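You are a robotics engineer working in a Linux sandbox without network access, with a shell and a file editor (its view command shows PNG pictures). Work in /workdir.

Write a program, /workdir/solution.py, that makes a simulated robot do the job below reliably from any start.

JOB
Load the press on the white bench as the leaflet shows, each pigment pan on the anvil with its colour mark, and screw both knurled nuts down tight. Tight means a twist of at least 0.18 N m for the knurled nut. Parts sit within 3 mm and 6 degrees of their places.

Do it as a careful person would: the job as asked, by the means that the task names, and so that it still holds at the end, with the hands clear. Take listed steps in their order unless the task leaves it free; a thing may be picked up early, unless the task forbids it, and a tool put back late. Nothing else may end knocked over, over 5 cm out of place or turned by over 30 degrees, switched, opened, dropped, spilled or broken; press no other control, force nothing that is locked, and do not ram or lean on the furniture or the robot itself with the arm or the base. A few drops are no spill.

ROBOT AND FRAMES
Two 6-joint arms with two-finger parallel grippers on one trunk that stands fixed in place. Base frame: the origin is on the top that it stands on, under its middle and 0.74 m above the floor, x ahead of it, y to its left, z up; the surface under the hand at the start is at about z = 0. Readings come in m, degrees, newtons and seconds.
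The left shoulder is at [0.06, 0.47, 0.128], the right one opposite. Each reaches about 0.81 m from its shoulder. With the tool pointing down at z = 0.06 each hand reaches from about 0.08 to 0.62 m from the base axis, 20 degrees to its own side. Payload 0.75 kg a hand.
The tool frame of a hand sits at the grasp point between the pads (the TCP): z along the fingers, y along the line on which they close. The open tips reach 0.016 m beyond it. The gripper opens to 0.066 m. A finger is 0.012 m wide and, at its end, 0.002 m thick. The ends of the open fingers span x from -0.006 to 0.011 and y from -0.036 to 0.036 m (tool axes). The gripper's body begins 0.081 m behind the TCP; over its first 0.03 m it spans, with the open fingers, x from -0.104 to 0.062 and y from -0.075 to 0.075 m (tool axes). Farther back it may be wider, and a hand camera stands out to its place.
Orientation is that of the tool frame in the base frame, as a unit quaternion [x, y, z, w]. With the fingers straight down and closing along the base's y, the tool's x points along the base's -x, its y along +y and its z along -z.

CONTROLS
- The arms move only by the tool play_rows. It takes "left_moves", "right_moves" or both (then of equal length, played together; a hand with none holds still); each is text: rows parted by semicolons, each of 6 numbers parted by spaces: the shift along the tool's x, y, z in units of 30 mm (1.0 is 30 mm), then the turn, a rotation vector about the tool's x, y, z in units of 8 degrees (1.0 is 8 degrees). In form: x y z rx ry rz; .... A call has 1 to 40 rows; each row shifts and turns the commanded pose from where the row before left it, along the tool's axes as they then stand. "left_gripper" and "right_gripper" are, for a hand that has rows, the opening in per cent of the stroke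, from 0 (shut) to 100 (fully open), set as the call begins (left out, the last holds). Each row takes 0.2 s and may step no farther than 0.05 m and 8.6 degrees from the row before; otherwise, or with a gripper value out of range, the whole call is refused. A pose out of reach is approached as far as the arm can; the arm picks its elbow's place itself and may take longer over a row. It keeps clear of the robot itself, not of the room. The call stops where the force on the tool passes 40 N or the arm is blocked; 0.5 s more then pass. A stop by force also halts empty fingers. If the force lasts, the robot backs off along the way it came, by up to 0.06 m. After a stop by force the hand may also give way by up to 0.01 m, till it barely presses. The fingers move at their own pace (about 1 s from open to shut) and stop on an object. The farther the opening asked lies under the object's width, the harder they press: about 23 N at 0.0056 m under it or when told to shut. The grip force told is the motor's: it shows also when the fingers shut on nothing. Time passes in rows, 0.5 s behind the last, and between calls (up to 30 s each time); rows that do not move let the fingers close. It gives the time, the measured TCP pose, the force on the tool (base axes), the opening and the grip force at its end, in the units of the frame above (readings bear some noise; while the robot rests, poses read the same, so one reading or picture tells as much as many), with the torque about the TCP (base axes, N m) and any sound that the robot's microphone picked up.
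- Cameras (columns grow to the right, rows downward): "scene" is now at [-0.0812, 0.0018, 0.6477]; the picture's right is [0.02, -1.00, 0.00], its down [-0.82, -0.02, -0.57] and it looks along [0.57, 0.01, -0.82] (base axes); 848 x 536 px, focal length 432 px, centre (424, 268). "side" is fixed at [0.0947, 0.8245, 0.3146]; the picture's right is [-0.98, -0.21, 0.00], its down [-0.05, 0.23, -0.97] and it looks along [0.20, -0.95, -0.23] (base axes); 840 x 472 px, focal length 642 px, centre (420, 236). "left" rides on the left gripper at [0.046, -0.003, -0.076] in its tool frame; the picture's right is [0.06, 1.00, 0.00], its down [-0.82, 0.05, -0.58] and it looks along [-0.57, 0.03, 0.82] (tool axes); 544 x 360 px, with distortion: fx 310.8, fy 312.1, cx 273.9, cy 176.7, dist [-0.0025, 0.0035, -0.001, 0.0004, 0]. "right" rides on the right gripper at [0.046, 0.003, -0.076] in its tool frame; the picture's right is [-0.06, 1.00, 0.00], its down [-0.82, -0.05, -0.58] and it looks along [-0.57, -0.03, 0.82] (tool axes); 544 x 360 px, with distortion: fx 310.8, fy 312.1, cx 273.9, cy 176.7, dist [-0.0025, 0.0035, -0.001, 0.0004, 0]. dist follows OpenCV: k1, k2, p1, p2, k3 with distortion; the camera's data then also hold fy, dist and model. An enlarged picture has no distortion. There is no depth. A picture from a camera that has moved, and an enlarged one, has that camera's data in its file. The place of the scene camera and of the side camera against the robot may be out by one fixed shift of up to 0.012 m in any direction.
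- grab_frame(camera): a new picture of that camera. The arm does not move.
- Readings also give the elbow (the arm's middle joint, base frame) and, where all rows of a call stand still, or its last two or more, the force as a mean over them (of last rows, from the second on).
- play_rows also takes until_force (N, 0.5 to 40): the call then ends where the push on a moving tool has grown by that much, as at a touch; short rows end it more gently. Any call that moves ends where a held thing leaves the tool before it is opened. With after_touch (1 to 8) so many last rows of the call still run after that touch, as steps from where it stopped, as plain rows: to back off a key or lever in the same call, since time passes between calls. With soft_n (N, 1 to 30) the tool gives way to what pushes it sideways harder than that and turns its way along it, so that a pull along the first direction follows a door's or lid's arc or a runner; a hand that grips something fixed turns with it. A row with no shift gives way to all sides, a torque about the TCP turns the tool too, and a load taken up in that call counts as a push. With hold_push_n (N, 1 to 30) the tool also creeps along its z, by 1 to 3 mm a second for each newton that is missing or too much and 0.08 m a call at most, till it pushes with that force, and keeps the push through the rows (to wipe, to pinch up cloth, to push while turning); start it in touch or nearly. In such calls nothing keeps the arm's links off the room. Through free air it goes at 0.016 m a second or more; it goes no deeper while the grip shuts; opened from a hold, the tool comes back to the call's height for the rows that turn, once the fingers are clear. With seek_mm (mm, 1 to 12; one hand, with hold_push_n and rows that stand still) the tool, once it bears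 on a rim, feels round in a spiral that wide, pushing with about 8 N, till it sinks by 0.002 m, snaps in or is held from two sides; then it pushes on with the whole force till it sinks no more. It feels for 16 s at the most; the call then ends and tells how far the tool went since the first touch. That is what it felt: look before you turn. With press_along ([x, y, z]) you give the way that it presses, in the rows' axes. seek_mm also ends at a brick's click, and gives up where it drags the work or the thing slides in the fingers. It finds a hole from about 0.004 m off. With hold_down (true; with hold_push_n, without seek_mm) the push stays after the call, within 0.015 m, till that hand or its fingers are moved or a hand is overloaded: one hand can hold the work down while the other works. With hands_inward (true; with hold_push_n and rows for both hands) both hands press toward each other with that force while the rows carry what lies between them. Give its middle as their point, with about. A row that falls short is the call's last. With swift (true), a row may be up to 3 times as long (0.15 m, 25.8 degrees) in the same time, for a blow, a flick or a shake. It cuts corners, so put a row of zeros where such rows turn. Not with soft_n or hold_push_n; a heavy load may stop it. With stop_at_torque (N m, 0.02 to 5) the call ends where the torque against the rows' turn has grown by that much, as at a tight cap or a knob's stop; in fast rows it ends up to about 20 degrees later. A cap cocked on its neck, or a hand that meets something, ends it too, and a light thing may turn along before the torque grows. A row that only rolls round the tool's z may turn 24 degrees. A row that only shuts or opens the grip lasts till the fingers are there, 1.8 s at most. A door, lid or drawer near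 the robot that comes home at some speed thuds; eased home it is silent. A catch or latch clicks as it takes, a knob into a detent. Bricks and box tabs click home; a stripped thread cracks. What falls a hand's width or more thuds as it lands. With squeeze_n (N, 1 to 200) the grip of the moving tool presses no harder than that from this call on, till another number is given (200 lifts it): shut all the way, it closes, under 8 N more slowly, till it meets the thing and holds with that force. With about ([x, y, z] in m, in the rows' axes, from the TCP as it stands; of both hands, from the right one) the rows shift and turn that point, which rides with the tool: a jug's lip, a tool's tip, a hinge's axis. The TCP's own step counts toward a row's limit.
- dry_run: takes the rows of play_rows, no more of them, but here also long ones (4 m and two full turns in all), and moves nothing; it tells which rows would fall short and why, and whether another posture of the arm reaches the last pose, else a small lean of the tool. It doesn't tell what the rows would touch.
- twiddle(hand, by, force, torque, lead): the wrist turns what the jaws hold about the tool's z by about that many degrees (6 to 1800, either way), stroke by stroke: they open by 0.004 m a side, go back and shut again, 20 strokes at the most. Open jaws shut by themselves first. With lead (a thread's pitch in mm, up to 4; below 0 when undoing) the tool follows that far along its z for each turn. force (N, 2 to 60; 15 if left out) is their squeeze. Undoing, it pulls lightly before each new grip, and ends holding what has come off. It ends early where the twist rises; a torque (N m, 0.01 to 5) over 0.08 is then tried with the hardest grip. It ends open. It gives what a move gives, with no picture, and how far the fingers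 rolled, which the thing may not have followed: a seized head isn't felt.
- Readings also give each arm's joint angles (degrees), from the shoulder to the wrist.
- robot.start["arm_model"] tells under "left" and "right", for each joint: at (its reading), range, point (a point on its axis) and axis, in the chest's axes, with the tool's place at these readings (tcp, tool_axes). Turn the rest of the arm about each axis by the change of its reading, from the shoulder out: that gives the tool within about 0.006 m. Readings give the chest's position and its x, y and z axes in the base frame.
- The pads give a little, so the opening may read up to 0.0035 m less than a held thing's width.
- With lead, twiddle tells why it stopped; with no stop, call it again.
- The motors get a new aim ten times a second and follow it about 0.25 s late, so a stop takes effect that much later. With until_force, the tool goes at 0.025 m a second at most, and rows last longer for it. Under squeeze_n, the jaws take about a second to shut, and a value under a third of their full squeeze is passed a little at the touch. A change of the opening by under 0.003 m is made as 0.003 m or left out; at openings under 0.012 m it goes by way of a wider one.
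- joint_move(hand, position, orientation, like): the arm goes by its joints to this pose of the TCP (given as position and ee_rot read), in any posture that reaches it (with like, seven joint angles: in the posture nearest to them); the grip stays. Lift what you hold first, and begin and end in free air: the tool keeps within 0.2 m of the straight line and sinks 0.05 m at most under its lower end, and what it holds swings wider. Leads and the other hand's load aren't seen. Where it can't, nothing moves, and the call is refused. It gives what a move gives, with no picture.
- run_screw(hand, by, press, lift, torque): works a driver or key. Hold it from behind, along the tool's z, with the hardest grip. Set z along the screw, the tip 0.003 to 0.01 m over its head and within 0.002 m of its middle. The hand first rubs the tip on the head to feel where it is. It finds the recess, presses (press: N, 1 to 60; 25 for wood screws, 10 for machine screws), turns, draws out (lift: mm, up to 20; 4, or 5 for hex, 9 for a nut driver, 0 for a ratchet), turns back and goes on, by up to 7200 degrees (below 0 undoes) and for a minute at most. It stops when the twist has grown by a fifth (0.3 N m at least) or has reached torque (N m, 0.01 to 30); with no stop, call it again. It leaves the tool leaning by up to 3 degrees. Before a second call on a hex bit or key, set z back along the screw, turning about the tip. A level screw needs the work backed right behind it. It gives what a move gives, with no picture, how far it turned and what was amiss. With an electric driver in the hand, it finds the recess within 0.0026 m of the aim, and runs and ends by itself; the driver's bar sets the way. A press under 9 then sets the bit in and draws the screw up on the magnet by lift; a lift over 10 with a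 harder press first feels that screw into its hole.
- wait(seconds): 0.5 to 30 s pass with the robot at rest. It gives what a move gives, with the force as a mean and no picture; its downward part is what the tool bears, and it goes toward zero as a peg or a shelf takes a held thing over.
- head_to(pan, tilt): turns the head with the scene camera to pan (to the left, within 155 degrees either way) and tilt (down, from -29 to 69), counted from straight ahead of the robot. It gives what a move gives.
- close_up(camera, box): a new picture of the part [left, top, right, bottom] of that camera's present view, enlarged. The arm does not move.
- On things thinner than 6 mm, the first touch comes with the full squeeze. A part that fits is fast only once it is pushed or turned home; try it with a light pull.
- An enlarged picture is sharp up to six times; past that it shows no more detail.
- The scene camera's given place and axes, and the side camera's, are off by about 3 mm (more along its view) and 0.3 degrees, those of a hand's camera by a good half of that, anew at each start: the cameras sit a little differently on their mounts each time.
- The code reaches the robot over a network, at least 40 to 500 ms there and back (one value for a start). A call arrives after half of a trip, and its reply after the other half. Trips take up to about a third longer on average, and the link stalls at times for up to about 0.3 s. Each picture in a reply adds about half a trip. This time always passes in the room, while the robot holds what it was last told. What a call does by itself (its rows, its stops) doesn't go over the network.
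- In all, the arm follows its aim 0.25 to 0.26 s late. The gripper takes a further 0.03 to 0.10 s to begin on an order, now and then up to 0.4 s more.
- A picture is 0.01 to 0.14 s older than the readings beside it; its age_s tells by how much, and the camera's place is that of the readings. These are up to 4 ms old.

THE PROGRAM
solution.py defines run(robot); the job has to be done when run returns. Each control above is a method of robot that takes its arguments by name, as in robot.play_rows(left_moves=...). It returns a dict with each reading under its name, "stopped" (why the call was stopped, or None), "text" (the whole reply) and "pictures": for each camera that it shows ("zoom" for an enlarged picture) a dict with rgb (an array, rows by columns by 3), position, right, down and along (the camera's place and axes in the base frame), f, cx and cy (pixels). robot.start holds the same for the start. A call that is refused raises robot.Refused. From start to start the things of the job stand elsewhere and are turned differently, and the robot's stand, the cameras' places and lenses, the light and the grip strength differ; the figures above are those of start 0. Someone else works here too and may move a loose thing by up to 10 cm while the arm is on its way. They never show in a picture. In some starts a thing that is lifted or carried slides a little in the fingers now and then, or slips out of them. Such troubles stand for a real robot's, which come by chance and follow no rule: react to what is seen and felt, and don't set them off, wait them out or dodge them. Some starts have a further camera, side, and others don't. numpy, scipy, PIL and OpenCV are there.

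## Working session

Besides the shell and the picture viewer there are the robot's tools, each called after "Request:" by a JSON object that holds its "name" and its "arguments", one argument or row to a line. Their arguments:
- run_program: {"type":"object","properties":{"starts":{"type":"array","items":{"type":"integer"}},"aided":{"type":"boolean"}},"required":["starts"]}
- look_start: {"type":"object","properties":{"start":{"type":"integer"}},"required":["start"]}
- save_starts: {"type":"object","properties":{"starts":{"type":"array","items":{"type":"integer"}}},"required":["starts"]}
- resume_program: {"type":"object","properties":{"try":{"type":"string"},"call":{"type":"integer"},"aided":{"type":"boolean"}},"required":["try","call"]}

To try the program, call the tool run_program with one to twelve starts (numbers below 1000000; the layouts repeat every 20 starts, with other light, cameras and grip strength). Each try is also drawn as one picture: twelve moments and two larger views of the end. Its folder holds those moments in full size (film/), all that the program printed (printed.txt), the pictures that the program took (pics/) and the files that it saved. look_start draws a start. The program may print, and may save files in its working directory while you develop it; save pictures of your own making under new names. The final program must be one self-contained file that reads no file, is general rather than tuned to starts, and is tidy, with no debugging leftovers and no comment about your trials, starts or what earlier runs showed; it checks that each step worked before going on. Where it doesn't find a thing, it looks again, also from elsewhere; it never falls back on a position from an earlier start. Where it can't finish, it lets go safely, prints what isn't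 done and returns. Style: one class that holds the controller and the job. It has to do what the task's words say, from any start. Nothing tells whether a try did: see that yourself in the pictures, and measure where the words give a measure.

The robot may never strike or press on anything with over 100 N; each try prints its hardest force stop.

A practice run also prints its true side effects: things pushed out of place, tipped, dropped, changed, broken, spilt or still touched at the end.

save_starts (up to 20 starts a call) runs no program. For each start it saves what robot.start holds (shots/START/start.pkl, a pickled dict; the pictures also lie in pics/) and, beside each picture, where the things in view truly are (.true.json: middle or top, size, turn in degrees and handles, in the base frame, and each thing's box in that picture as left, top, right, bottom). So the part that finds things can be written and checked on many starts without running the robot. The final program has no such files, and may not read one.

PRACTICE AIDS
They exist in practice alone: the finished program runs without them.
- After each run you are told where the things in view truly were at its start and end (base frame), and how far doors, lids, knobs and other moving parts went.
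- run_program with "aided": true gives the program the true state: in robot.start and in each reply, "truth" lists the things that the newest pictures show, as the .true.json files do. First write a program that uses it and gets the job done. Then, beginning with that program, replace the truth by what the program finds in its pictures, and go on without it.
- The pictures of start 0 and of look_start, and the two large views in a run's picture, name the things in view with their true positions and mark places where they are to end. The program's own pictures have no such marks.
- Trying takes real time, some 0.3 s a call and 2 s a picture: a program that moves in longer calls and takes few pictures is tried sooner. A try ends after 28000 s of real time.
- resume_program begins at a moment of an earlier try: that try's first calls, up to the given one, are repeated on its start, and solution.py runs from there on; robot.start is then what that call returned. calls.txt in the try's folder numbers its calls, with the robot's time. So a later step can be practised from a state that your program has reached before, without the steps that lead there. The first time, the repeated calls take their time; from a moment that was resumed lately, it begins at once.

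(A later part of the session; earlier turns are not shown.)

```bash
cd /workdir; sed -n 1,420p dev/p5_class.py
```

```text
# ---------------------------------------------------------------- the job

def part(name, width, grip, foot, entry, release, seat, slack, leeway, shade, face):
    """How a kind of part is handled and recognised.

    grip is the height of the finger ends on it; foot, entry, release and seat are the heights of its foot as
    supplied, on entering its slot, when let go and seated. slack is how near it must be brought, leeway how near it
    must be seen afterwards. shade is the colour that shows at the points of its face.
    """
    return Record(name=name, width=width, grip=grip, foot=foot, entry=entry, release=release, seat=seat,
                  slack=slack, leeway=leeway, shade=shade, face=face)


def disc(z, radii):
    return np.vstack([ring(0, z, radius, 12)[:, :3] for radius in radii])


def corners(half, low, high):
    return np.array(list(product((-half, half), (-half, half), (low, high))))


def strip(z):
    return np.array([(x, y, z) for x in (-66, -30, -20, 20, 30, 66) for y in (-7, 0, 7)])


PARTS = {
    "press": part("press", 72, 0, 0, 0, 0, 0, 0, 0, "dark", strip(BASE_TOP) + (0, 25, 0)),
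    "plate": part("guide plate", 36, 1.0, 13, 92, 48, 48, 0.5, 3.0, "tinted", strip(6)),
    "bar": part("pressure bar", 24, 2.0, 13, 92, 66, 66, 0.5, 3.0, "light", strip(10)),
    "collar": part("collar", 38, 13.0, 4, 26, 14, 14, 0.7, 3.0, "light", disc(22, (17,))),
    "pan": part("pan", 26, 1.0, 13, 22, 22, 22, 0.5, 2.1, "tinted", disc(4, (3, 6, 9))),
    "plunger": part("plunger", 12, 13.0, 4, 36, 33, 33, 0.6, 2.9, "brass", disc(8, (0, 5, 9))),
    "tile": part("tile", 25, 3.8, 10, 36, 33, 26, 0.7, 3.8, "light", disc(7, (3, 6, 9))),
    "nut": part("knurled nut", 28.5, 5.0, 4, 92, 84, 84, 0.45, 3.6, "dark", disc(15, (7, 9, 11))),
}
STEPS = ([(kind, x) for kind in ("pan", "collar", "tile", "plunger") for x in ANVILS]
         + [("plate", 0.0), ("bar", 0.0)] + [(kind, x) for x in POSTS for kind in ("nut", "tighten")]
         + [("tighten", POSTS[0])])
# Patches of the bench, as ranges of x and y: where the things are laid out, and beside the trunk.
PATCHES = [((90, 520), ys) for ys in ((60, 500), (-220, 240), (-520, -80))]
NEAR_PATCHES = [((-120, 150), ys) for ys in ((0, 380), (-380, 0))]
TRUNK = shape([ring(0, 0, 1, 1)], [], [solid(0, 0, 60, 60), solid(0, 0, 700, 35)], 700, 60)
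SPARE_OPENING, TRAY_FLOOR, RIM_HEIGHT = 11.0, 4.0, 12.0
LEANS, STEEP_LEANS, LYING = (0, 8, -8, 16, -16, 24, -24), (48, -48, 56, -56, 64, -64, 72, -72), 45.0
# How successive aims differ, along and across the press: on entering a slot, and on the way down the posts.
OFFSETS = ((0, 0), (0, 0), (1, 0), (-1, 0), (0, 1), (0, -1))
SHIFTS = ((0, 0), (1.2, 0), (-1.2, 0), (0, 1), (0, -1), (2, 0.6), (-2, -0.6),
          (0, 0), (2, -0.6), (-2, 0.6), (1, 0), (-1, 0))
# What a match must have: score and visible edges at least, surprise at most.
EXPECTED, STRAYED, INCIDENTAL = (0.42, 20, 55), (0.48, 40, 55), (0.6, 50, 16)
NUT_SEAT, NUT_FREE, PITCH = 76.0, 76.55, 1.25
TIGHT = 0.38  # N m as read, which leaves room for the wrist's friction


def belongs(thing, kind, slot):
    return thing.kind == kind and (kind != "pan" or thing.anvil == slot)


class Setback(Exception):
    """A step did not work out."""


class Lost(Setback):
    """A thing has to be found anew."""

    def __init__(self, thing, what="is not in sight"):
        super().__init__(f"the {thing.part.name} {what}")
        self.thing = thing


class PressLoader:
    """Keeps one joint estimate of the hands, cameras and things, and works through the leaflet with it."""

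    def __init__(self, robot):
        self.robot = robot
        self.frames, self.covariance = [], np.zeros((0, 0))
        self.things, self.press, self.marks, self.steps = [], None, {}, list(STEPS)
        self.shapes, self.nut_heights, self.lost = dict(SHAPES), {}, {}
        self.arms = [self.new_arm(name) for name in ("left", "right")]
        picture = robot.start["pictures"]["scene"]
        stated = make_view(picture).pose
        self.head = self.new_frame(stated, None, spread(7, 7, 0.35, 0.35), reading=stated)
        self.bench, self.untouched, self.suspects, self.refuted = None, None, [], []
        self.heading, self.surveys, self.insertions, self.snags = None, 0, 0, np.zeros((0, 3))

    def new_arm(self, name):
        start = self.robot.start
        reading = self.reading(start, name)
        arm = self.new_frame(reading, None, spread(5, 5, 2.5, 2.5), name=name, reading=reading, command=reading,
                             anchors=[], bias=np.zeros(6), opening=start[name + "_grip_width"] * 1000,
                             links=arm_links(start["arm_model"][name], np.array(start["chest position"]) * 1000),
                             held=None, parked=False, rising=False, wide=make_view(start["pictures"][name]))
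        arm.camera = self.new_frame(inv(reading) @ arm.wide.pose, arm, spread(2, 2, 0.3, 0.3))
        return arm

    # ------------------------------------------------------------ the estimate

    def new_frame(self, pose, parent, covariance, **more):
        frame = Record(pose=pose, parent=parent, cells=slice(len(self.covariance), len(self.covariance) + 6), **more)
        self.frames.append(frame)
        self.covariance = np.pad(self.covariance, (0, 6))
        self.loosen(frame, covariance)
        return frame

    def loosen(self, frame, covariance):
        self.covariance[frame.cells, frame.cells] += covariance

    def attach(self, frame, parent, pose, covariance):
        """Makes a frame ride on a parent from now on; the covariance is given in the frame's own axes."""
        frame.parent, frame.pose = parent, pose
        self.covariance[frame.cells], self.covariance[:, frame.cells] = 0, 0
        axes = np.kron(np.eye(2), pose[:3, :3])
        self.loosen(frame, axes @ covariance @ axes.T)

    def equate(self, frame, source):
        """Gives a frame the pose and the very same error as another one."""
        frame.pose, frame.reading = source.pose, source.reading
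        self.covariance[frame.cells] = self.covariance[source.cells]
        self.covariance[:, frame.cells] = self.covariance[:, source.cells]

    def recall(self, arm):
        """An arm's error goes with its posture, so it is much as it was for the nearest earlier picture."""
        def apart(anchor):
            gone = twist_between(anchor.reading, reading)
            return 0.012 * norm(gone[:3]) + 0.025 * np.degrees(norm(gone[3:]))

        reading, anchor = arm.reading, None
        if arm.anchors:
            anchor = min(arm.anchors, key=apart)
            self.equate(arm, anchor)
            self.follow(arm, reading)
            shift = min(0.15 + apart(anchor), 3)
            self.loosen(arm, spread(shift, 0.7 * shift, 0.29 * shift, 0.2 * shift))
        if anchor is None or apart(anchor) > 0.4:
            anchor = self.new_frame(arm.pose, None, 0)
            arm.anchors.append(anchor)
        self.equate(anchor, arm)

    def where(self, frame):
        return np.eye(4) if frame is None else self.where(frame.parent) @ frame.pose

    def relation(self, camera, frame):
        """The frame as the camera should see it, with that pose's derivative and covariance."""
        pose = self.where(frame)
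        slope = np.zeros((6, len(self.covariance)))
        for link, sign in ((frame, 1), (camera, -1)):
            while link is not None:
                axes = pose[:3, :3].T @ self.where(link.parent)[:3, :3]
                lever = (inv(pose) @ self.where(link))[:3, 3]
                slope[:, link.cells] += sign * np.block([[axes, np.cross(lever, axes.T).T], [0 * axes, axes]])
                link = link.parent
        return inv(self.where(camera)) @ pose, slope, slope @ self.covariance @ slope.T

    def covers(self, camera, thing):
        """The other things that may hide some of this one, as the camera sees them."""
        back = inv(self.where(camera))
        centre = (back @ self.where(thing))[:3, 3]
        found = self.nuts_on(back @ thing.pose) if thing is self.press else []
        for other in self.things:
            pose = back @ self.where(other)
            apart = norm(np.cross(pose[:3, 3], centre)) / norm(centre)
            if other is not thing and apart < other.body.radius + other.body.height + thing.body.radius + 20:
                found.append((other.body, pose))
        return found

    def nuts_on(self, press_pose):
        return [(SHAPES["nut"], press_pose @ standing(slot, 0, self.nut_height(slot))) for slot in self.nut_heights]

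    def observe(self, camera, view, frame, body, covers=(), demands=EXPECTED):
        """Matches a shape in a picture; a good match corrects the whole estimate."""
        guess, slope, covariance = self.relation(camera, frame)
        covariance += doubt(view, body, guess)
        found = fit(view, body, guess, covariance, covers)
        if found.score < demands[0] * body.clear or found.seen < demands[1] or found.surprise > demands[2]:
            return False
        gain = self.covariance @ slope.T @ inv(covariance)
        change = gain @ step_of(inv(guess) @ found.pose)
        self.covariance -= gain @ (covariance - inv(inv(covariance) + found.information)) @ gain.T
        self.covariance = (self.covariance + self.covariance.T) / 2
        for each in self.frames:
            each.pose = moved(each.pose, change[each.cells])
        return True

    def sees(self, camera, view, thing, demands=EXPECTED):
        return self.observe(camera, view, thing, thing.body, self.covers(camera, thing), demands)

    @staticmethod
    def follow(frame, reading):
        """Carries a frame along with its reading, whose error is taken to stay as it was."""
        frame.pose = rigid(frame.pose[:3, :3] @ frame.reading[:3, :3].T @ reading[:3, :3],
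                           frame.pose[:3, 3] + reading[:3, 3] - frame.reading[:3, 3])
        frame.reading = reading

    # ------------------------------------------------------------ moving

    @staticmethod
    def reading(reply, name):
        rotation = Rotation.from_quat(reply[name + "_ee_rot"]).as_matrix()
        return rigid(rotation, np.array(reply[name + "_position"]) * 1000)

    def note(self, reply):
        for arm in self.arms:
            self.follow(arm, self.reading(reply, arm.name))
            arm.opening = reply[arm.name + "_grip_width"] * 1000
            arm.twist = -np.dot(reply[arm.name + "_ft_torque"], arm.reading[:3, 2])
        return reply

    @staticmethod
    def as_read(arm, pose):
        """What the arm would read with its hand truly at that pose."""
        return rigid(arm.reading[:3, :3] @ arm.pose[:3, :3].T @ pose[:3, :3],
                     pose[:3, 3] + arm.reading[:3, 3] - arm.pose[:3, 3])

    def play(self, arm, commands, opening=None, **options):
        """Plays commanded poses as rows; tells whether all of them ran."""
        poses = [arm.command]
        for command in commands:
            poses += straight(poses[-1], command, 45)
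        rows = [step_of(inv(a) @ b) / np.repeat([30, np.radians(8)], 3) for a, b in zip(poses, poses[1:])]
        if opening is not None:
            options[arm.name + "_gripper"] = float(np.clip(100 * opening / FULL_OPENING, 0, 100))
        arm.parked = False
        for first in range(0, len(rows), 40):
            options[arm.name + "_moves"] = ";".join(" ".join(f"{v:.5f}" for v in row) for row in rows[first:first + 40])
            reply = self.note(self.robot.play_rows(**options))
            if reply["stopped"] or any("out of reach" in key for key in reply):
                arm.command, arm.bias = arm.reading, np.zeros(6)
                return False
        arm.command = poses[-1]
        return True

    def move(self, arm, poses, opening=None, **options):
        """Takes the hand through true poses; tells whether it got through."""
        return self.play(arm, self.commands_for(arm, poses + poses[-1:]), opening, **options)

    def commands_for(self, arm, poses):
        """Commands for true poses; where the hand turns from sinking to rising or back, so does the joints' lead."""
        commands, last = [], arm.pose
        for pose in poses:
            climb = pose[2, 3] - last[2, 3]
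            if abs(climb) > 0.9 and (climb > 0) != arm.rising:
                arm.rising = climb > 0
                commands.append(led(arm.links, self.aim(arm, last), UP if arm.rising else DOWN))
            commands.append(led(arm.links, self.aim(arm, pose), UP if arm.rising else DOWN))
            last = pose
        return commands

    def aim(self, arm, pose):
        """What to command for a true pose, with the bias that earlier misses have built up."""
        return moved(within_reach(arm.links, self.as_read(arm, pose), LEAST_BEND), arm.bias)

    def approach(self, arm, goal, lift=12.0):
        """Comes to a pose from above, so that the joints' friction acts alike each time."""
        height = arm.pose[2, 3] - goal[2, 3]
        poses = [raised(goal, h) for h in np.arange(height, lift + 5, -12)]
        if norm(arm.pose[:2, 3] - goal[:2, 3]) > 6:
            top = raised(arm.pose, max(0, lift - height))
            poses = [top] + straight(top, raised(goal, max(height, lift)), 15) + poses
        commands, aim = self.commands_for(arm, poses), self.aim(arm, goal)
        commands += [led(arm.links, aim, UP, lift)] * 2
        commands += [led(arm.links, aim, DOWN, share * lift) for share in (0.95, 0.65, 0.4, 0.2, 0.08, 0, 0)]
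        arm.rising = False
        self.play(arm, commands)

    def set_grip(self, arm, opening):
        for _ in range(3):
            if self.play(arm, [arm.command] * 3, opening):
                return

    def comfortable(self, arm, pose):
        """The pose, drawn in and tilted up as far as the elbow and the wrist need it."""
        read = self.as_read(arm, pose)
        near = within_reach(arm.links, read, EASY_BEND - 3)
        excess = max(posture(arm.links, near)[1] - MOST_PITCH, 0)
        return swing(arm.links, shifted(pose, (near - read)[:3, 3]), (0, 0, 0, excess))

    def route(self, arm, goal):
        """Up, across and down, high enough to clear the press where it lies near the way."""
        start, floor = arm.pose, 70.0
        hang = TIP_Z + (arm.held.part.grip + 3 if arm.held else 0)
        if self.press is None:
            floor = 150.0
        else:
            way = np.linspace(start[:3, 3], goal[:3, 3], 30) * (1, 1, 0)
            nearest = distance_to(apply(inv(self.press.pose), way), self.press.body.solids).min()
            if nearest < (125 if arm.held and not arm.held.body.round else 90):
                floor = POST_TOP + (28 if ("bar", 0.0) in self.steps else 40)
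        level = max(start[2, 3], goal[2, 3], floor + hang)
        first, last = raised(start, level - start[2, 3]), raised(goal, level - goal[2, 3])
        stride = 22 if arm.held else 35
        poses = (straight(start, first, 15) + [first] + swung(arm.links, first, last, stride) + [last]
                 + straight(last, goal, 15))
        return [self.comfortable(arm, pose) for pose in poses]

    def travel(self, arm, goal, opening=None):
        for _ in range(4):
            arm.command, arm.bias = moved(arm.command, -0.3 * arm.bias), np.zeros(6)
            arrived = self.move(arm, self.route(arm, goal), opening)
            self.check_hold(arm)
            if arrived:
                return
        raise Setback(f"the {arm.name} arm is stopped on its way")

    def park(self, arm):
        if not arm.parked:
            side = np.sign(arm.links.shoulder[1])
            grip = inv(arm.held.pose) if arm.held else holding(0, 0)
            self.travel(arm, standing(260, 390 * side, 225, -0.38 * side) @ grip)
            arm.parked = True

    def park_others(self, arm):
        for other in self.arms:
            if other is not arm:
                self.park(other)

    @staticmethod
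    def miss(arm, goal):
        """What the finger ends lack to their goal, as a twist."""
        tip = rigid(None, (TIP_MIDDLE, 0, TIP_Z))
        return twist_between(arm.pose @ tip, goal @ tip)

    def correct(self, arm, goal, gains):
        limits = np.repeat([15, 0.08], 3)
        arm.bias = np.clip(arm.bias + gains * twist_between(arm.pose, goal), -limits, limits)

    def settle(self, arm, goal, sideways, upward, yaw=2.0, tries=15):
        """Approaches a pose again and again, each time allowing for the last miss."""
        pressed = 0
        for attempt in range(tries):
            self.approach(arm, goal)
            self.check_hold(arm)
            miss, gain = self.miss(arm, goal), max(0.9 - 0.25 * attempt, 0.35)
            worst = max(norm(miss[:2]) / sideways, abs(miss[2]) / upward,
                        np.degrees(norm(miss[3:5])) / 1.2, np.degrees(abs(miss[5])) / yaw)
            if worst < 1 + 0.13 * max(0, attempt - 4):
                return
            if miss[2] < -max(upward, 1.5) and pressed > 4:
                ends = [on_finger((TIP_MIDDLE, 1, TIP_Z), side, arm.opening) for side in (-1, 1)]
                self.snags = np.vstack([self.snags] + [apply(raised(arm.pose, -depth), ends) for depth in range(25)])
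                raise Setback(f"the {arm.name} hand is held up")
            pressed = pressed - gain * miss[2] if miss[2] < -max(upward, 1.5) else 0
            self.correct(arm, goal, gain)
        if worst > 3:
            raise Setback(f"the {arm.name} hand does not come to its place")

    def lower(self, arm, goal, stride, push=6.0, steering=0.4):
        """Goes down to a pose in short steps until it is there or held up; gives the height that is left."""
        level = height = -self.miss(arm, goal)[2]
        while height > 0.4 and height - level < (2.5 if height < 1.5 else push):
            self.correct(arm, raised(goal, height), steering * np.array([1, 1, 0, 1, 1, 1]))
            step = min(stride, max(height, 1.0))
            level, arm.rising = level - step, False
            aims = [self.aim(arm, raised(goal, level + share * step)) for share in (0.5, 0, 0)]
            going = self.play(arm, [led(arm.links, aim, DOWN) for aim in aims])
            height = -self.miss(arm, goal)[2]
            if not going:
                break
        return height

    def rise(self, arm, height):
        """Lifts what the hand holds, or draws the empty hand back along its fingers."""
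        top = raised(arm.pose, height) if arm.held else arm.pose @ standing(z=-height)
        self.move(arm, [self.comfortable(arm, pose) for pose in straight(arm.pose, top, 8)])

    # ------------------------------------------------------------ looking

    def enlarged(self, name, wide, camera, points):
        """A close-up of the part of the present view that holds these points."""
        pixels = project(wide, apply(inv(self.where(camera)), points))
        low, high = np.clip(pixels.min(0), 0, wide.size - 40), np.clip(pixels.max(0), 40, wide.size)
        box = [int(v) for v in np.r_[low, np.maximum(high, low + 40)]]
        return make_view(self.robot.close_up(camera=name, box=box)["pictures"]["zoom"])

    def photograph(self, arm, points=None):
        self.recall(arm)
        if points is not None:
            return self.enlarged(arm.name, arm.wide, arm.camera, points)
        arm.wide = make_view(self.robot.grab_frame(camera=arm.name)["pictures"][arm.name])
        return arm.wide

    def hand_view(self, arm, points=None):
        view = self.photograph(arm, points)
        mask_fingers(view, inv(arm.camera.pose), arm.opening)
        return view

    def find_fingers(self, arm):
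        """Refines how the camera sits on the hand, from the dark fingers against the brightest of some backgrounds."""
        start, brightest = arm.pose, 0
        for count, turn in enumerate((0, 40, -40, 80, -80)):
            self.travel(arm, standing(*start[:3, 3], np.radians(turn)) @ rigid(start[:3, :3]))
            picture = self.robot.grab_frame(camera=arm.name)["pictures"][arm.name]
            brightest = np.maximum(brightest, picture["rgb"])
            view, fingers = make_view(dict(picture, rgb=brightest)), fingers_shape(arm.opening)
            if count > 1 and self.observe(arm.camera, view, arm, fingers, (), (1.0 - 0.1 * count, 50, 60)):
                return

    def close_view(self, arm, thing):
        """An enlarged picture of a round thing, or else a whole one."""
        if not thing.body.round:
            return self.hand_view(arm)
        return self.hand_view(arm, apply(self.where(thing), corners(thing.body.radius + 7, 0, thing.body.height)))

    def shows(self, arm, view, thing):
        """Whether so much of a thing should be in a picture that it cannot be missed."""
        pose = self.relation(arm.camera, thing)[0]
        return traced(view, thing.body, pose, self.covers(arm.camera, thing)).weights.sum() > 45

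    def look(self, arm, thing):
        """Measures a thing and the things around it from the hand's camera."""
        view = self.hand_view(arm)
        if not self.sees(arm.camera, view, thing) and (thing is not self.press or self.shows(arm, view, thing)):
            self.loosen(thing, spread(6, 2, 0, 3))
            self.loosen(arm, spread(1.5, 1.5, 0.7, 0.7))
            demands = STRAYED if thing is self.press else EXPECTED
            if not (self.sees(arm.camera, view, thing, demands)
                    or self.sees(arm.camera, self.close_view(arm, thing), thing, demands)):
                raise Lost(thing)
        self.look_around(arm, view, thing)
```

```bash
cd /workdir; sed -n 420,830p dev/p5_class.py
```

```text
        self.look_around(arm, view, thing)

    def look_around(self, arm, view, thing=None):
        eye = self.where(arm.camera)[:3, 3]
        for other in sorted(self.things, key=lambda t: norm(self.where(t)[:3, 3] - eye))[:8]:
            if other is not thing and other.parent is None:
                self.sees(arm.camera, view, other, INCIDENTAL)
        return view

    def look_closely(self, arm, thing):
        if not self.sees(arm.camera, self.close_view(arm, thing), thing):
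            self.look(arm, thing)

    def measure_held(self, arm):
        """Measures how the thing sits in the fingers, in which it may have slid; tells whether all seems well."""
        view = self.close_view(arm, arm.held)
        for shift, turn in ((0.5, 1.0), (3, 8)):
            self.loosen(arm.held, np.diag(np.r_[shift, 0.05, shift, np.radians([0.2, turn, 0.1])] ** 2))
            if self.sees(arm.camera, view, arm.held) or not self.shows(arm, view, arm.held):
                return True
        return False

    def check_hold(self, arm):
        thing = arm.held
        if thing and arm.opening < 0.3 * thing.part.width:
            self.let_go(arm)
            raise Lost(thing, "has slipped out of the fingers")

    @staticmethod
    def flat_guesses(eye, view, kind, body):
        """Where in a picture a part of this kind may be standing on the bench or in a tray."""
        ray = eye[:3, :3] @ np.r_[(view.size / 2 - view.centre) / view.focal, 1]
        middle = eye[:3, 3] - ray * eye[2, 3] / ray[2]
        turns = (0,) if body.round else np.radians(np.arange(0, 360 if kind == "press" else 180, 2.5))
        plane = inv(eye) @ standing(middle[0], middle[1], PARTS[kind].foot)
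        return [pose for _, pose in search(view, body, plane, 290, turns, 7 if body.round else 2)]

    def fallen_guesses(self, eye, view, kind, body):
        """Where a lost part may be lying aslant: a round one where the bench has changed, a long one on the press."""
        found, centres, radius, depths, count = [], self.suspects, 25, (0,), 4
        if not body.round:
            centres, radius, depths, count = [apply(self.press.pose, (0, 0, 45))], 110, np.linspace(-0.12, 0.12, 9), 16
            found = self.flat_guesses(eye, view, kind, body)
        for centre in centres:
            if (np.abs(project(view, apply(inv(eye), centre)) / view.size - 0.5) < 0.45).all():
                poses = [inv(eye) @ shifted(attitude, centre + depth * (eye[:3, 3] - centre))
                         for attitude in attitudes(body, yaw_of(self.lost[kind])) for depth in depths]
                found += [pose for _, pose in rummage(view, body, poses, radius, 2)[:count]]
        return found

    def sighting(self, camera, view, kind, shapes, guess):
        """How well a part of this kind, at about the guessed pose, explains a picture."""
        body, expected, eye, seen = shapes[kind], PARTS[kind], self.where(camera), guess
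        fallen, upturned = shapes is FALLEN_SHAPES, shapes is UPTURNED_SHAPES
        for _ in range(2 + fallen):
            covers = self.nuts_on(seen) if kind == "press" else ()
            prior = (guess, spread(12, 12, 12, 4)) if fallen else (seen, spread(3, 5, 1, 3))
            match = refine(view, body, seen, *prior, covers)
            seen = match.pose
        pose, towards = eye @ seen, inv(seen)[:3, 3]
        if not fallen:
            ray = pose[:3, 3] - eye[:3, 3]
            pose = standing(*(eye[:3, 3] + ray * (expected.foot - eye[2, 3]) / ray[2]), yaw_of(pose))
        if tilt_of(pose) <= LYING:
            colour, mottle = colour_at(view, seen, expected.face)
        elif body.round and body.walls:
            colour, mottle = colour_at(view, seen, flank(body, towards))[0], None
        else:
            return None
        shade = "light" if upturned else expected.shade
        suits = shade in shades(colour, mottle) or kind == "press" and len(self.steps) < len(STEPS)
        whole = match.seen / shown(body, level_edges(body, towards), seen, covers)[:, 10].sum()
        if not (match.score > 0.45 and whole > 0.7 and suits and is_on_bench(pose[:3, 3])):
            return None
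        doubts = fallen + upturned + sum(norm((pose - other)[:3, 3]) < 15 for other in self.refuted)
        return Record(score=match.score * min(whole, 1) - 0.12 * doubts, pose=pose, fallen=fallen, upturned=upturned,
                      colour=colour, camera=camera, view=view)

    def sightings(self, pictures, kind):
        """Everything in these pictures that looks like a part of this kind, the best first."""
        ways = [(self.shapes, self.flat_guesses)]
        if kind in self.lost and self.press:
            ways += [(FALLEN_SHAPES, self.fallen_guesses)] + [(UPTURNED_SHAPES, self.flat_guesses)] * (kind == "pan")
        found = [self.sighting(camera, view, kind, shapes, guess) for camera, view in pictures
                 for shapes, guesses in ways for guess in guesses(self.where(camera), view, kind, shapes[kind])]
        return sorted(filter(None, found), key=lambda each: -each.score)

    def overlook(self, place):
        """Takes the nearer free hand to where it has a good view of a place, and tells which one that is."""
        arm = min(self.arms, key=lambda a: (a.held is not None, norm(place[:2, 3] - a.links.shoulder[:2])))
        self.park_others(arm)
        heading = bearing(arm.links, place[:3, 3]) + (0.6, -0.6, 0)[self.surveys % 3]
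        self.travel(arm, standing(*place[:2, 3], POST_TOP + 40, heading) @ standing(-20) @ holding(0, 0), FULL_OPENING)
        return arm

    def viewpoints(self):
        """Sets of pictures of the bench: first from the head, then from the hands."""
        for arm in self.arms:
            self.park(arm)
        for pan, tilt in ((0, 58), (8, 63)):
            self.note(self.robot.head_to(pan=pan, tilt=tilt))
            wide = make_view(self.robot.grab_frame(camera="scene")["pictures"]["scene"])
            self.follow(self.head, wide.pose)
            self.bench = Record(view=wide, eye=self.head.pose, white=np.percentile(wide.rgb, 75, axis=(0, 1)))
            if pan == 0:
                self.untouched = self.untouched or wide
                self.suspects = changes(wide, self.untouched, 25)
            for patches in (PATCHES, NEAR_PATCHES) if self.lost else (PATCHES,):
                yield [(self.head, self.enlarged("scene", wide, self.head, list(product(*patch, [10]))))
                       for patch in patches]
        for place in list(self.lost.values()):
            arm = self.overlook(place)
            yield [(arm.camera, self.look_around(arm, self.hand_view(arm)))]
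        for arm in [arm for arm in self.arms if not arm.held]:
            side = np.sign(arm.links.shoulder[1])
            self.park_others(arm)
            for x, y in ((230, 330), (230, 150), (120, 230), (200, 20)):
                self.travel(arm, standing(x, y * side, 190, -0.3 * side) @ holding(0, -10), FULL_OPENING)
                yield [(arm.camera, self.look_around(arm, self.hand_view(arm)))]

    def is_over(self, thing, kind, pose):
        """Whether a part at this pose would be within the outline of a thing."""
        points = apply(pose, [(0, 0, 0)] if SHAPES[kind].round else [(x, 0, 0) for x in (-70, 0, 70)])
        local = apply(inv(self.where(thing)), points)
        local[:, 2] = thing.body.solids[0].low + 1
        return distance_to(local, thing.body.solids).max() < 3

    def is_doubled(self, kind, pose, camera, ignored=None):
        """Whether a part that is seen at this pose is in line with a known one of its kind."""
        places = [self.where(thing) for thing in self.things if thing.kind == kind and thing is not ignored]
        if self.press:
            places += [self.slot_pose(slot, PARTS[kind].seat) for each, slot in STEPS
                       if each == kind and (each, slot) not in self.steps]
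        middle, eye = (0, 0, SHAPES[kind].height / 2), self.where(camera)[:3, 3]
        ray = apply(pose, middle) - eye
        return any(norm(np.cross(apply(place, middle) - eye, ray)) < 13 * norm(ray) for place in places)

    def anvil_for(self, sighting):
        """The anvil whose mark has the colour that was sighted; an upturned pan is taken for the one wanted next."""
        if sighting.upturned:
            return self.steps[0][1]
        return next((x for x, hue in self.marks.items() if abs(wrapped(hue_of(sighting.colour) - hue)) < 0.65), None)

    def is_new(self, kind, sighting):
        """Whether what was sighted can be a part that is lacking."""
        if kind == "pan":
            anvil = self.anvil_for(sighting)
            if (kind, anvil) not in self.steps or any(belongs(thing, kind, anvil) for thing in self.things):
                return False
        covered = not sighting.fallen and any(self.is_over(thing, kind, sighting.pose) for thing in self.things)
        return self.lacking(kind) and not covered and not self.is_doubled(kind, sighting.pose, sighting.camera)

    def survey(self):
        """Looks for the press and all parts that are not known; faint likenesses count only on later rounds."""
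        self.surveys += 1
        for least in (0.6, 0.42, -np.inf) if self.lost else (0, 0):
            for pictures in self.viewpoints():
                for kind in filter(self.lacking, PARTS):
                    for each in self.sightings(pictures, kind):
                        if each.score > least and self.is_new(kind, each):
                            self.adopt(kind, each)
                if not any(self.lacking(kind) for kind in PARTS):
                    return
        if self.press is None:
            raise Setback("the press is not to be found")

    def lacking(self, kind):
        wanted = 1 if kind == "press" else sum(step[0] == kind for step in self.steps)
        return kind in PARTS and wanted > sum(thing.kind == kind for thing in self.things)

    def new_thing(self, kind, pose, parent, covariance):
        """A thing is grounded while it stands level off the press, and stray if it had to be found again."""
        return self.new_frame(pose, parent, covariance, kind=kind, body=self.shapes[kind], part=PARTS[kind],
                              origin=None, rest=None, grounded=False, stray=False, upturned=False)

    def adopt(self, kind, sighting):
        self.lost.pop(kind, None)
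        covariance = spread(10, 10, 8, 3) if sighting.fallen else spread(10, 0.2, 0.1, 3)
        thing = self.new_thing(kind, sighting.pose, None, covariance)
        thing.sighted, thing.anvil, thing.upturned = sighting.pose, self.anvil_for(sighting), sighting.upturned
        thing.stray, thing.grounded = self.surveys > 1, self.surveys == 1
        self.things.append(thing)
        if kind == "press":
            self.adopt_press(thing, sighting)
            return
        if thing.upturned or tilt_of(thing.pose) > LYING:
            thing.body = (UPTURNED_SHAPES if thing.upturned else FALLEN_SHAPES)[kind]
        self.sees(sighting.camera, sighting.view, thing)
        self.loosen(thing, spread(0.5, 1.2, 0.4, 0))
        if thing.stray:
            ray = thing.pose[:3, 3] - self.where(sighting.camera)[:3, 3]
            ray = np.r_[ray / norm(ray), 0, 0, 0]
            rested = moved(thing.pose, ray * (TRAY_FLOOR - self.heights(thing).min()) / ray[2])
            if sighting.fallen and thing.body.round and not self.is_over(self.press, kind, rested):
                thing.pose = rested
            self.loosen(thing, np.outer(ray, ray) * 9 ** 2 + spread(0, 0, 4, 0))

    def inspect(self, thing):
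        """Finds out from close by how a part lies that has fallen or been moved; tells which hand has looked."""
        arm = self.overlook(thing.pose)
        self.look(arm, thing)
        self.loosen(thing, spread(2, 2, 2, 1))
        view = self.close_view(arm, thing)
        if thing.kind == "nut" and tilt_of(thing.pose) <= LYING:
            self.look_for_hub(arm, view, thing)
        if (not self.sees(arm.camera, view, thing) or self.heights(thing).min() < -10
                or self.is_doubled(thing.kind, thing.pose, arm.camera, thing)):
            raise Lost(thing)
        if tilt_of(thing.pose) > LYING:
            heading = np.arctan2(thing.pose[1, 2], thing.pose[0, 2])
            thing.pose = slanting(thing.pose[:3, 3], heading, np.radians(tilt_of(thing.pose)))
        unsure = 2.5 if not thing.body.round else 16 if thing.body.height < 10 else 8
        thing.grounded = (tilt_of(thing.pose) < unsure and thing.pose[2, 3] < 18
                          and not self.is_over(self.press, thing.kind, thing.pose))
        if thing.grounded and thing.body.round:
            self.attach(thing, None, standing(*thing.pose[:3, 3], yaw_of(thing.pose)), spread(3, 4, 0.3, 1))
            self.look_closely(arm, thing)
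        self.mark_snags(arm, thing)
        return arm

    def look_for_hub(self, arm, view, nut):
        """A nut has much the same outline either way up; it is upturned if its hub shows."""
        eye = self.where(arm.camera)
        guess = inv(eye) @ standing(*nut.pose[:2, 3], max(nut.pose[2, 3], 0))
        upright, upturned = (fit(view, body, guess, spread(4, 6, 2, 1)) for body in (nut.body, UPTURNED_SHAPES["nut"]))
        if upturned.score > max(upright.score, 0.55):
            nut.body, nut.upturned = UPTURNED_SHAPES["nut"], True
            self.attach(nut, None, eye @ upturned.pose, spread(2, 3, 2, 1))

    def heights(self, thing):
        return apply(self.where(thing), thing.body.edges[:, :3])[:, 2]

    def mark_snags(self, arm, thing):
        """Notes the edges that show around a thing, such as a tray's rim, for the finger ends to keep off."""
        steps, eye, back = np.arange(-39, 40, 1.5), self.where(arm.camera), inv(thing.pose)
        points = np.array(list(product(steps, steps, [0]))) + (*thing.pose[:2, 3], self.heights(thing).min())
        own = hidden(apply(back, points), apply(back, eye[:3, 3]), thing.body.solids, 2.5)
        marked = points[ridges(arm.wide, apply(inv(eye), points)) & ~own]
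        self.snags = np.vstack([self.snags, marked + (0, 0, RIM_HEIGHT)])

    def level_out(self, arm, thing):
        """A round stray that stands upright must be on the bench, in a tray, or on one of its stands."""
        around = ring(0, 0, thing.part.width / 2 + 12, 12)[:, :3]
        bare = self.bareness(apply(thing.pose, around)) > 0.6
        level = 0.0 if bare else min((0.0, TRAY_FLOOR, thing.part.foot), key=lambda z: abs(z - thing.pose[2, 3]))
        if abs(level - thing.pose[2, 3]) < (8 if bare else 4):
            self.attach(thing, None, standing(*thing.pose[:2, 3], level, yaw_of(thing.pose)), spread(2, 0.6, 0.3, 1))
            self.look_closely(arm, thing)

    def adopt_press(self, press, sighting):
        """Reads the colour marks at first sight; later the press is known not to have turned round."""
        self.press, view = press, sighting.view
        if self.heading is not None and abs(wrapped(yaw_of(press.pose) - self.heading)) > np.pi / 2:
            press.pose = press.pose @ standing(yaw=np.pi)
        self.sees(sighting.camera, view, press)
        if self.heading is None:
            pose = inv(self.where(sighting.camera)) @ press.pose
            for x in ANVILS:
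                patches = [disc(BASE_TOP, (1, 2.5)) + (x + along, MARK_Y, 0) for along in (-9, 0, 9)]
                self.marks[x] = hue_of(max((colour_at(view, pose, patch)[0] for patch in patches), key=np.ptp))

    def forget(self, thing):
        self.things = [other for other in self.things if other is not thing]
        if thing is self.press:
            self.press, self.heading = None, yaw_of(thing.pose)

    # ------------------------------------------------------------ planning

    def clearance(self, tool, opening, ignored):
        """The least distance between the hand and anything but the ignored thing."""
        points = apply(tool, hand_points(round(opening)))
        lowest, best = points[:, 2].min(), 40.0
        if points[hand_points(round(opening))[:, 2] < -20, 2].min() < 12:
            return 0.0
        for body, pose in [(t.body, self.where(t)) for t in self.things if t is not ignored] + [(TRUNK, np.eye(4))]:
            solids = [s for s in body.solids if s.high + pose[2, 3] > lowest + 0.5]
            if solids and norm(pose[:2, 3] - tool[:2, 3]) < body.radius + 260:
                near = points[points[:, 2] < pose[2, 3] + body.height + best]
                best = distance_to(apply(inv(pose), near), solids).min(initial=best)
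        return best

    def awkwardness(self, arm, tool, thing, opening=None):
        """What speaks against holding or touching a thing with the tool there."""
        read = self.as_read(arm, tool)
        bend, pitch, roll = posture(arm.links, read)
        high = within_reach(arm.links, raised(read, 150 - read[2, 3]), EASY_BEND)
        _, high_pitch, high_roll = posture(arm.links, high)
        if (bend < LEAST_BEND + 3 or bend > 155 or pitch < 20 or max(pitch, high_pitch) > MOST_PITCH
                or max(abs(roll), abs(high_roll), abs(np.degrees(swivel(arm.links, tool)))) > 163):
            return np.inf
        opening = opening or thing.part.width + SPARE_OPENING
        gap = min(self.clearance(self.comfortable(arm, raised(tool, h)) if h else tool, opening, thing)
                  for h in ((0, 35, 70) if bend < 50 else (0,)))
        if gap <= 1.5:
            return np.inf
        strain = (max(0, 56 - bend) / 14) ** 2 + (roll / 220) ** 2 + 20 * tool[2, 1] ** 2
        return strain + (8 / gap) ** 2 + 0.2 * at_finger_ends(self.snags, tool, opening)

    def stance(self, arm, thing, place, grip):
        """The best of the poses in which the thing can be held at a place, as its cost and the thing's pose."""
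        turns = range(0, 360, 15) if tilt_of(place) <= LYING else (-15, 0, 15, 165, 180, 195)
        poses = [place @ standing(yaw=np.radians(turn)) for turn in (turns if thing.body.round else (0, 180))]
        return min(((self.awkwardness(arm, pose @ grip, thing), pose) for pose in poses), key=lambda item: item[0])

    def carry_plan(self, thing, source, target):
        """The best way for one hand to take a thing from one place to another."""
        best = Record(cost=np.inf)
        height, lying = thing.part.grip + (thing.kind == "pan" and thing.parent is not None), tilt_of(source) > LYING
        for lean, arm in product(STEEP_LEANS if lying else LEANS, self.arms):
            cost, grip = (lean / 14) ** 2 + 0.2 * (lean < 0), holding(height, lean)
            if lying:
                cost, grip = (abs(lean) + 30 - tilt_of(source)) ** 2 / 200, holding_aslant(thing.body, lean)
            if cost < best.cost:
                cost += self.stance(arm, thing, target, tipped(grip) @ grip)[0]
            if cost < best.cost:
                more, pose = self.stance(arm, thing, source, grip)
                if cost + more < best.cost:
                    best = Record(cost=cost + more, arm=arm, grip=grip, turn=yaw_of(inv(source) @ pose))
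        return best

    def bareness(self, points):
        """The share of these points at which the bench's own top shows."""
        view = self.bench.view
        rgb = lookup(view.rgb, project(view, apply(inv(self.bench.eye), points))[None])[0] / self.bench.white
        return np.mean((rgb.min(1) > 0.4) & (rgb.max(1) < 1.22 * rgb.min(1)))

    def elbowroom(self, thing, place):
        """Gaps from the room that a thing and the fingers need at a place to the other things, and its bareness."""
        half = (thing.body.radius + 12, thing.part.width / 2 + 20)
        points = apply(place, list(product(np.linspace(-half[0], half[0], 15), np.linspace(-half[1], half[1], 5), [0])))
        gaps = [distance_to(apply(inv(self.where(other)), points + (0, 0, 12)), other.body.solids)
                for other in self.things if other is not thing]
        return np.min(gaps + [norm(points, axis=1) - 65], axis=0), self.bareness(points)

    def resting_places(self, thing):
        """Free places on the bench where one hand can leave a thing for the other, the roomiest first."""
        yaws, found = (0,) if thing.body.round else np.radians((0, 45, 90, 135)), []
        for x, y, yaw in product(range(130, 300, 20), range(-100, 101, 25), yaws):
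            place = standing(x, y, 0, yaw)
            gaps, bareness = self.elbowroom(thing, place)
            if gaps.min() > 10 and bareness == 1:
                found.append((min(gaps.min(), 50) - 0.15 * (x + abs(y)), place))
        return [place for _, place in sorted(found, key=lambda item: -item[0])[:4]]

    def shifting_plan(self, thing, places):
        """How to carry a lying part, as it lies, to where there is room to set it upright."""
        best, source = Record(cost=np.inf), self.where(thing)
        for place, yaw in product(places[:2], np.radians(range(0, 360, 30))):
            laid = slanting(place[:3, 3] + (0, 0, thing.body.radius), yaw, np.radians(tilt_of(source)))
            laid = laid @ standing(z=-thing.body.height / 3)
            later = self.carry_plan(thing, laid, place).cost
            for arm, lean in product(self.arms, (90, -90, 108, -108, 124, -124)) if later < best.cost else ():
                grip = holding_aslant(thing.body, lean)
                (first, pose), (second, rest) = (self.stance(arm, thing, each, grip) for each in (source, laid))
                if first + second + later < best.cost:
                    best = Record(cost=first + second + later, arm=arm, grip=grip, turn=yaw_of(inv(source) @ pose),
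                                  rest=rest)
        return best

    def tipping_stance(self, arm, thing):
        """The best of the poses in which a hand lies almost level over a free place, with its cost."""
        tools = [standing(*place[:2, 3], 66, yaw) @ holding(0, 80)
                 for place in self.resting_places(thing) for yaw in np.radians(range(0, 360, 15))]
        costs = [(self.awkwardness(arm, tool, thing), tool) for tool in tools]
        return min(costs, key=lambda item: item[0], default=(np.inf, None))

    def tipping_plan(self, thing, source):
        """The best way for one hand to take an upturned part aslant and turn it over."""
        best, grip = Record(cost=np.inf), holding(2.5, -34)
        for arm in self.arms:
            cost, pose = self.stance(arm, thing, source, grip)
            if cost < best.cost:
                cost += self.tipping_stance(arm, thing)[0]
            if cost < best.cost:
                best = Record(cost=cost, arm=arm, grip=grip, turn=yaw_of(inv(source) @ pose))
        return best

    def plan(self, thing, slot):
        """The next carry of a thing: its last one, or one to the bench, where it is taken anew."""
        def last(start):
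            return self.tipping_plan(thing, start) if thing.upturned else self.carry_plan(thing, start, target)

        source, target = self.where(thing), self.slot_pose(slot, thing.part.release)
        best = Record(cost=np.inf) if tilt_of(source) > LYING or thing.upturned and thing.stray else last(source)
        best.rest = None
        lowest = best.cost - 3.5
        for place in self.resting_places(thing) if lowest > 0.8 else ():
            first = self.carry_plan(thing, source, place)
            if first.cost < lowest:
                second = last(place)
                if first.cost + second.cost < lowest:
                    best, best.rest, lowest = first, place, first.cost + second.cost - 0.3
        if best.cost == np.inf and tilt_of(source) > LYING:
            best = self.shifting_plan(thing, self.resting_places(thing))
        return best

    def slot_pose(self, slot, height):
        return self.press.pose @ standing(slot, 0, height)

    # ------------------------------------------------------------ handling

    def pick(self, arm, thing, grip, turn):
        """Closes in on a thing with two looks, grips it and lifts it."""
        thing.pose = thing.pose @ standing(yaw=turn)
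        opening = thing.part.width + SPARE_OPENING
        above = self.heights(thing).max() - apply(self.where(thing) @ grip, (TIP_MIDDLE, 0, TIP_Z))[2] + 7
        self.travel(arm, self.where(thing) @ grip @ standing(z=-43 - above), opening)
        self.loosen(thing, spread(2, 0.3, 0.1, 1))
        self.look(arm, thing)
        self.settle(arm, raised(self.where(thing) @ grip, 12 if thing.kind == "plunger" else above), 1.5, 2.0)
        self.look_closely(arm, thing)
```

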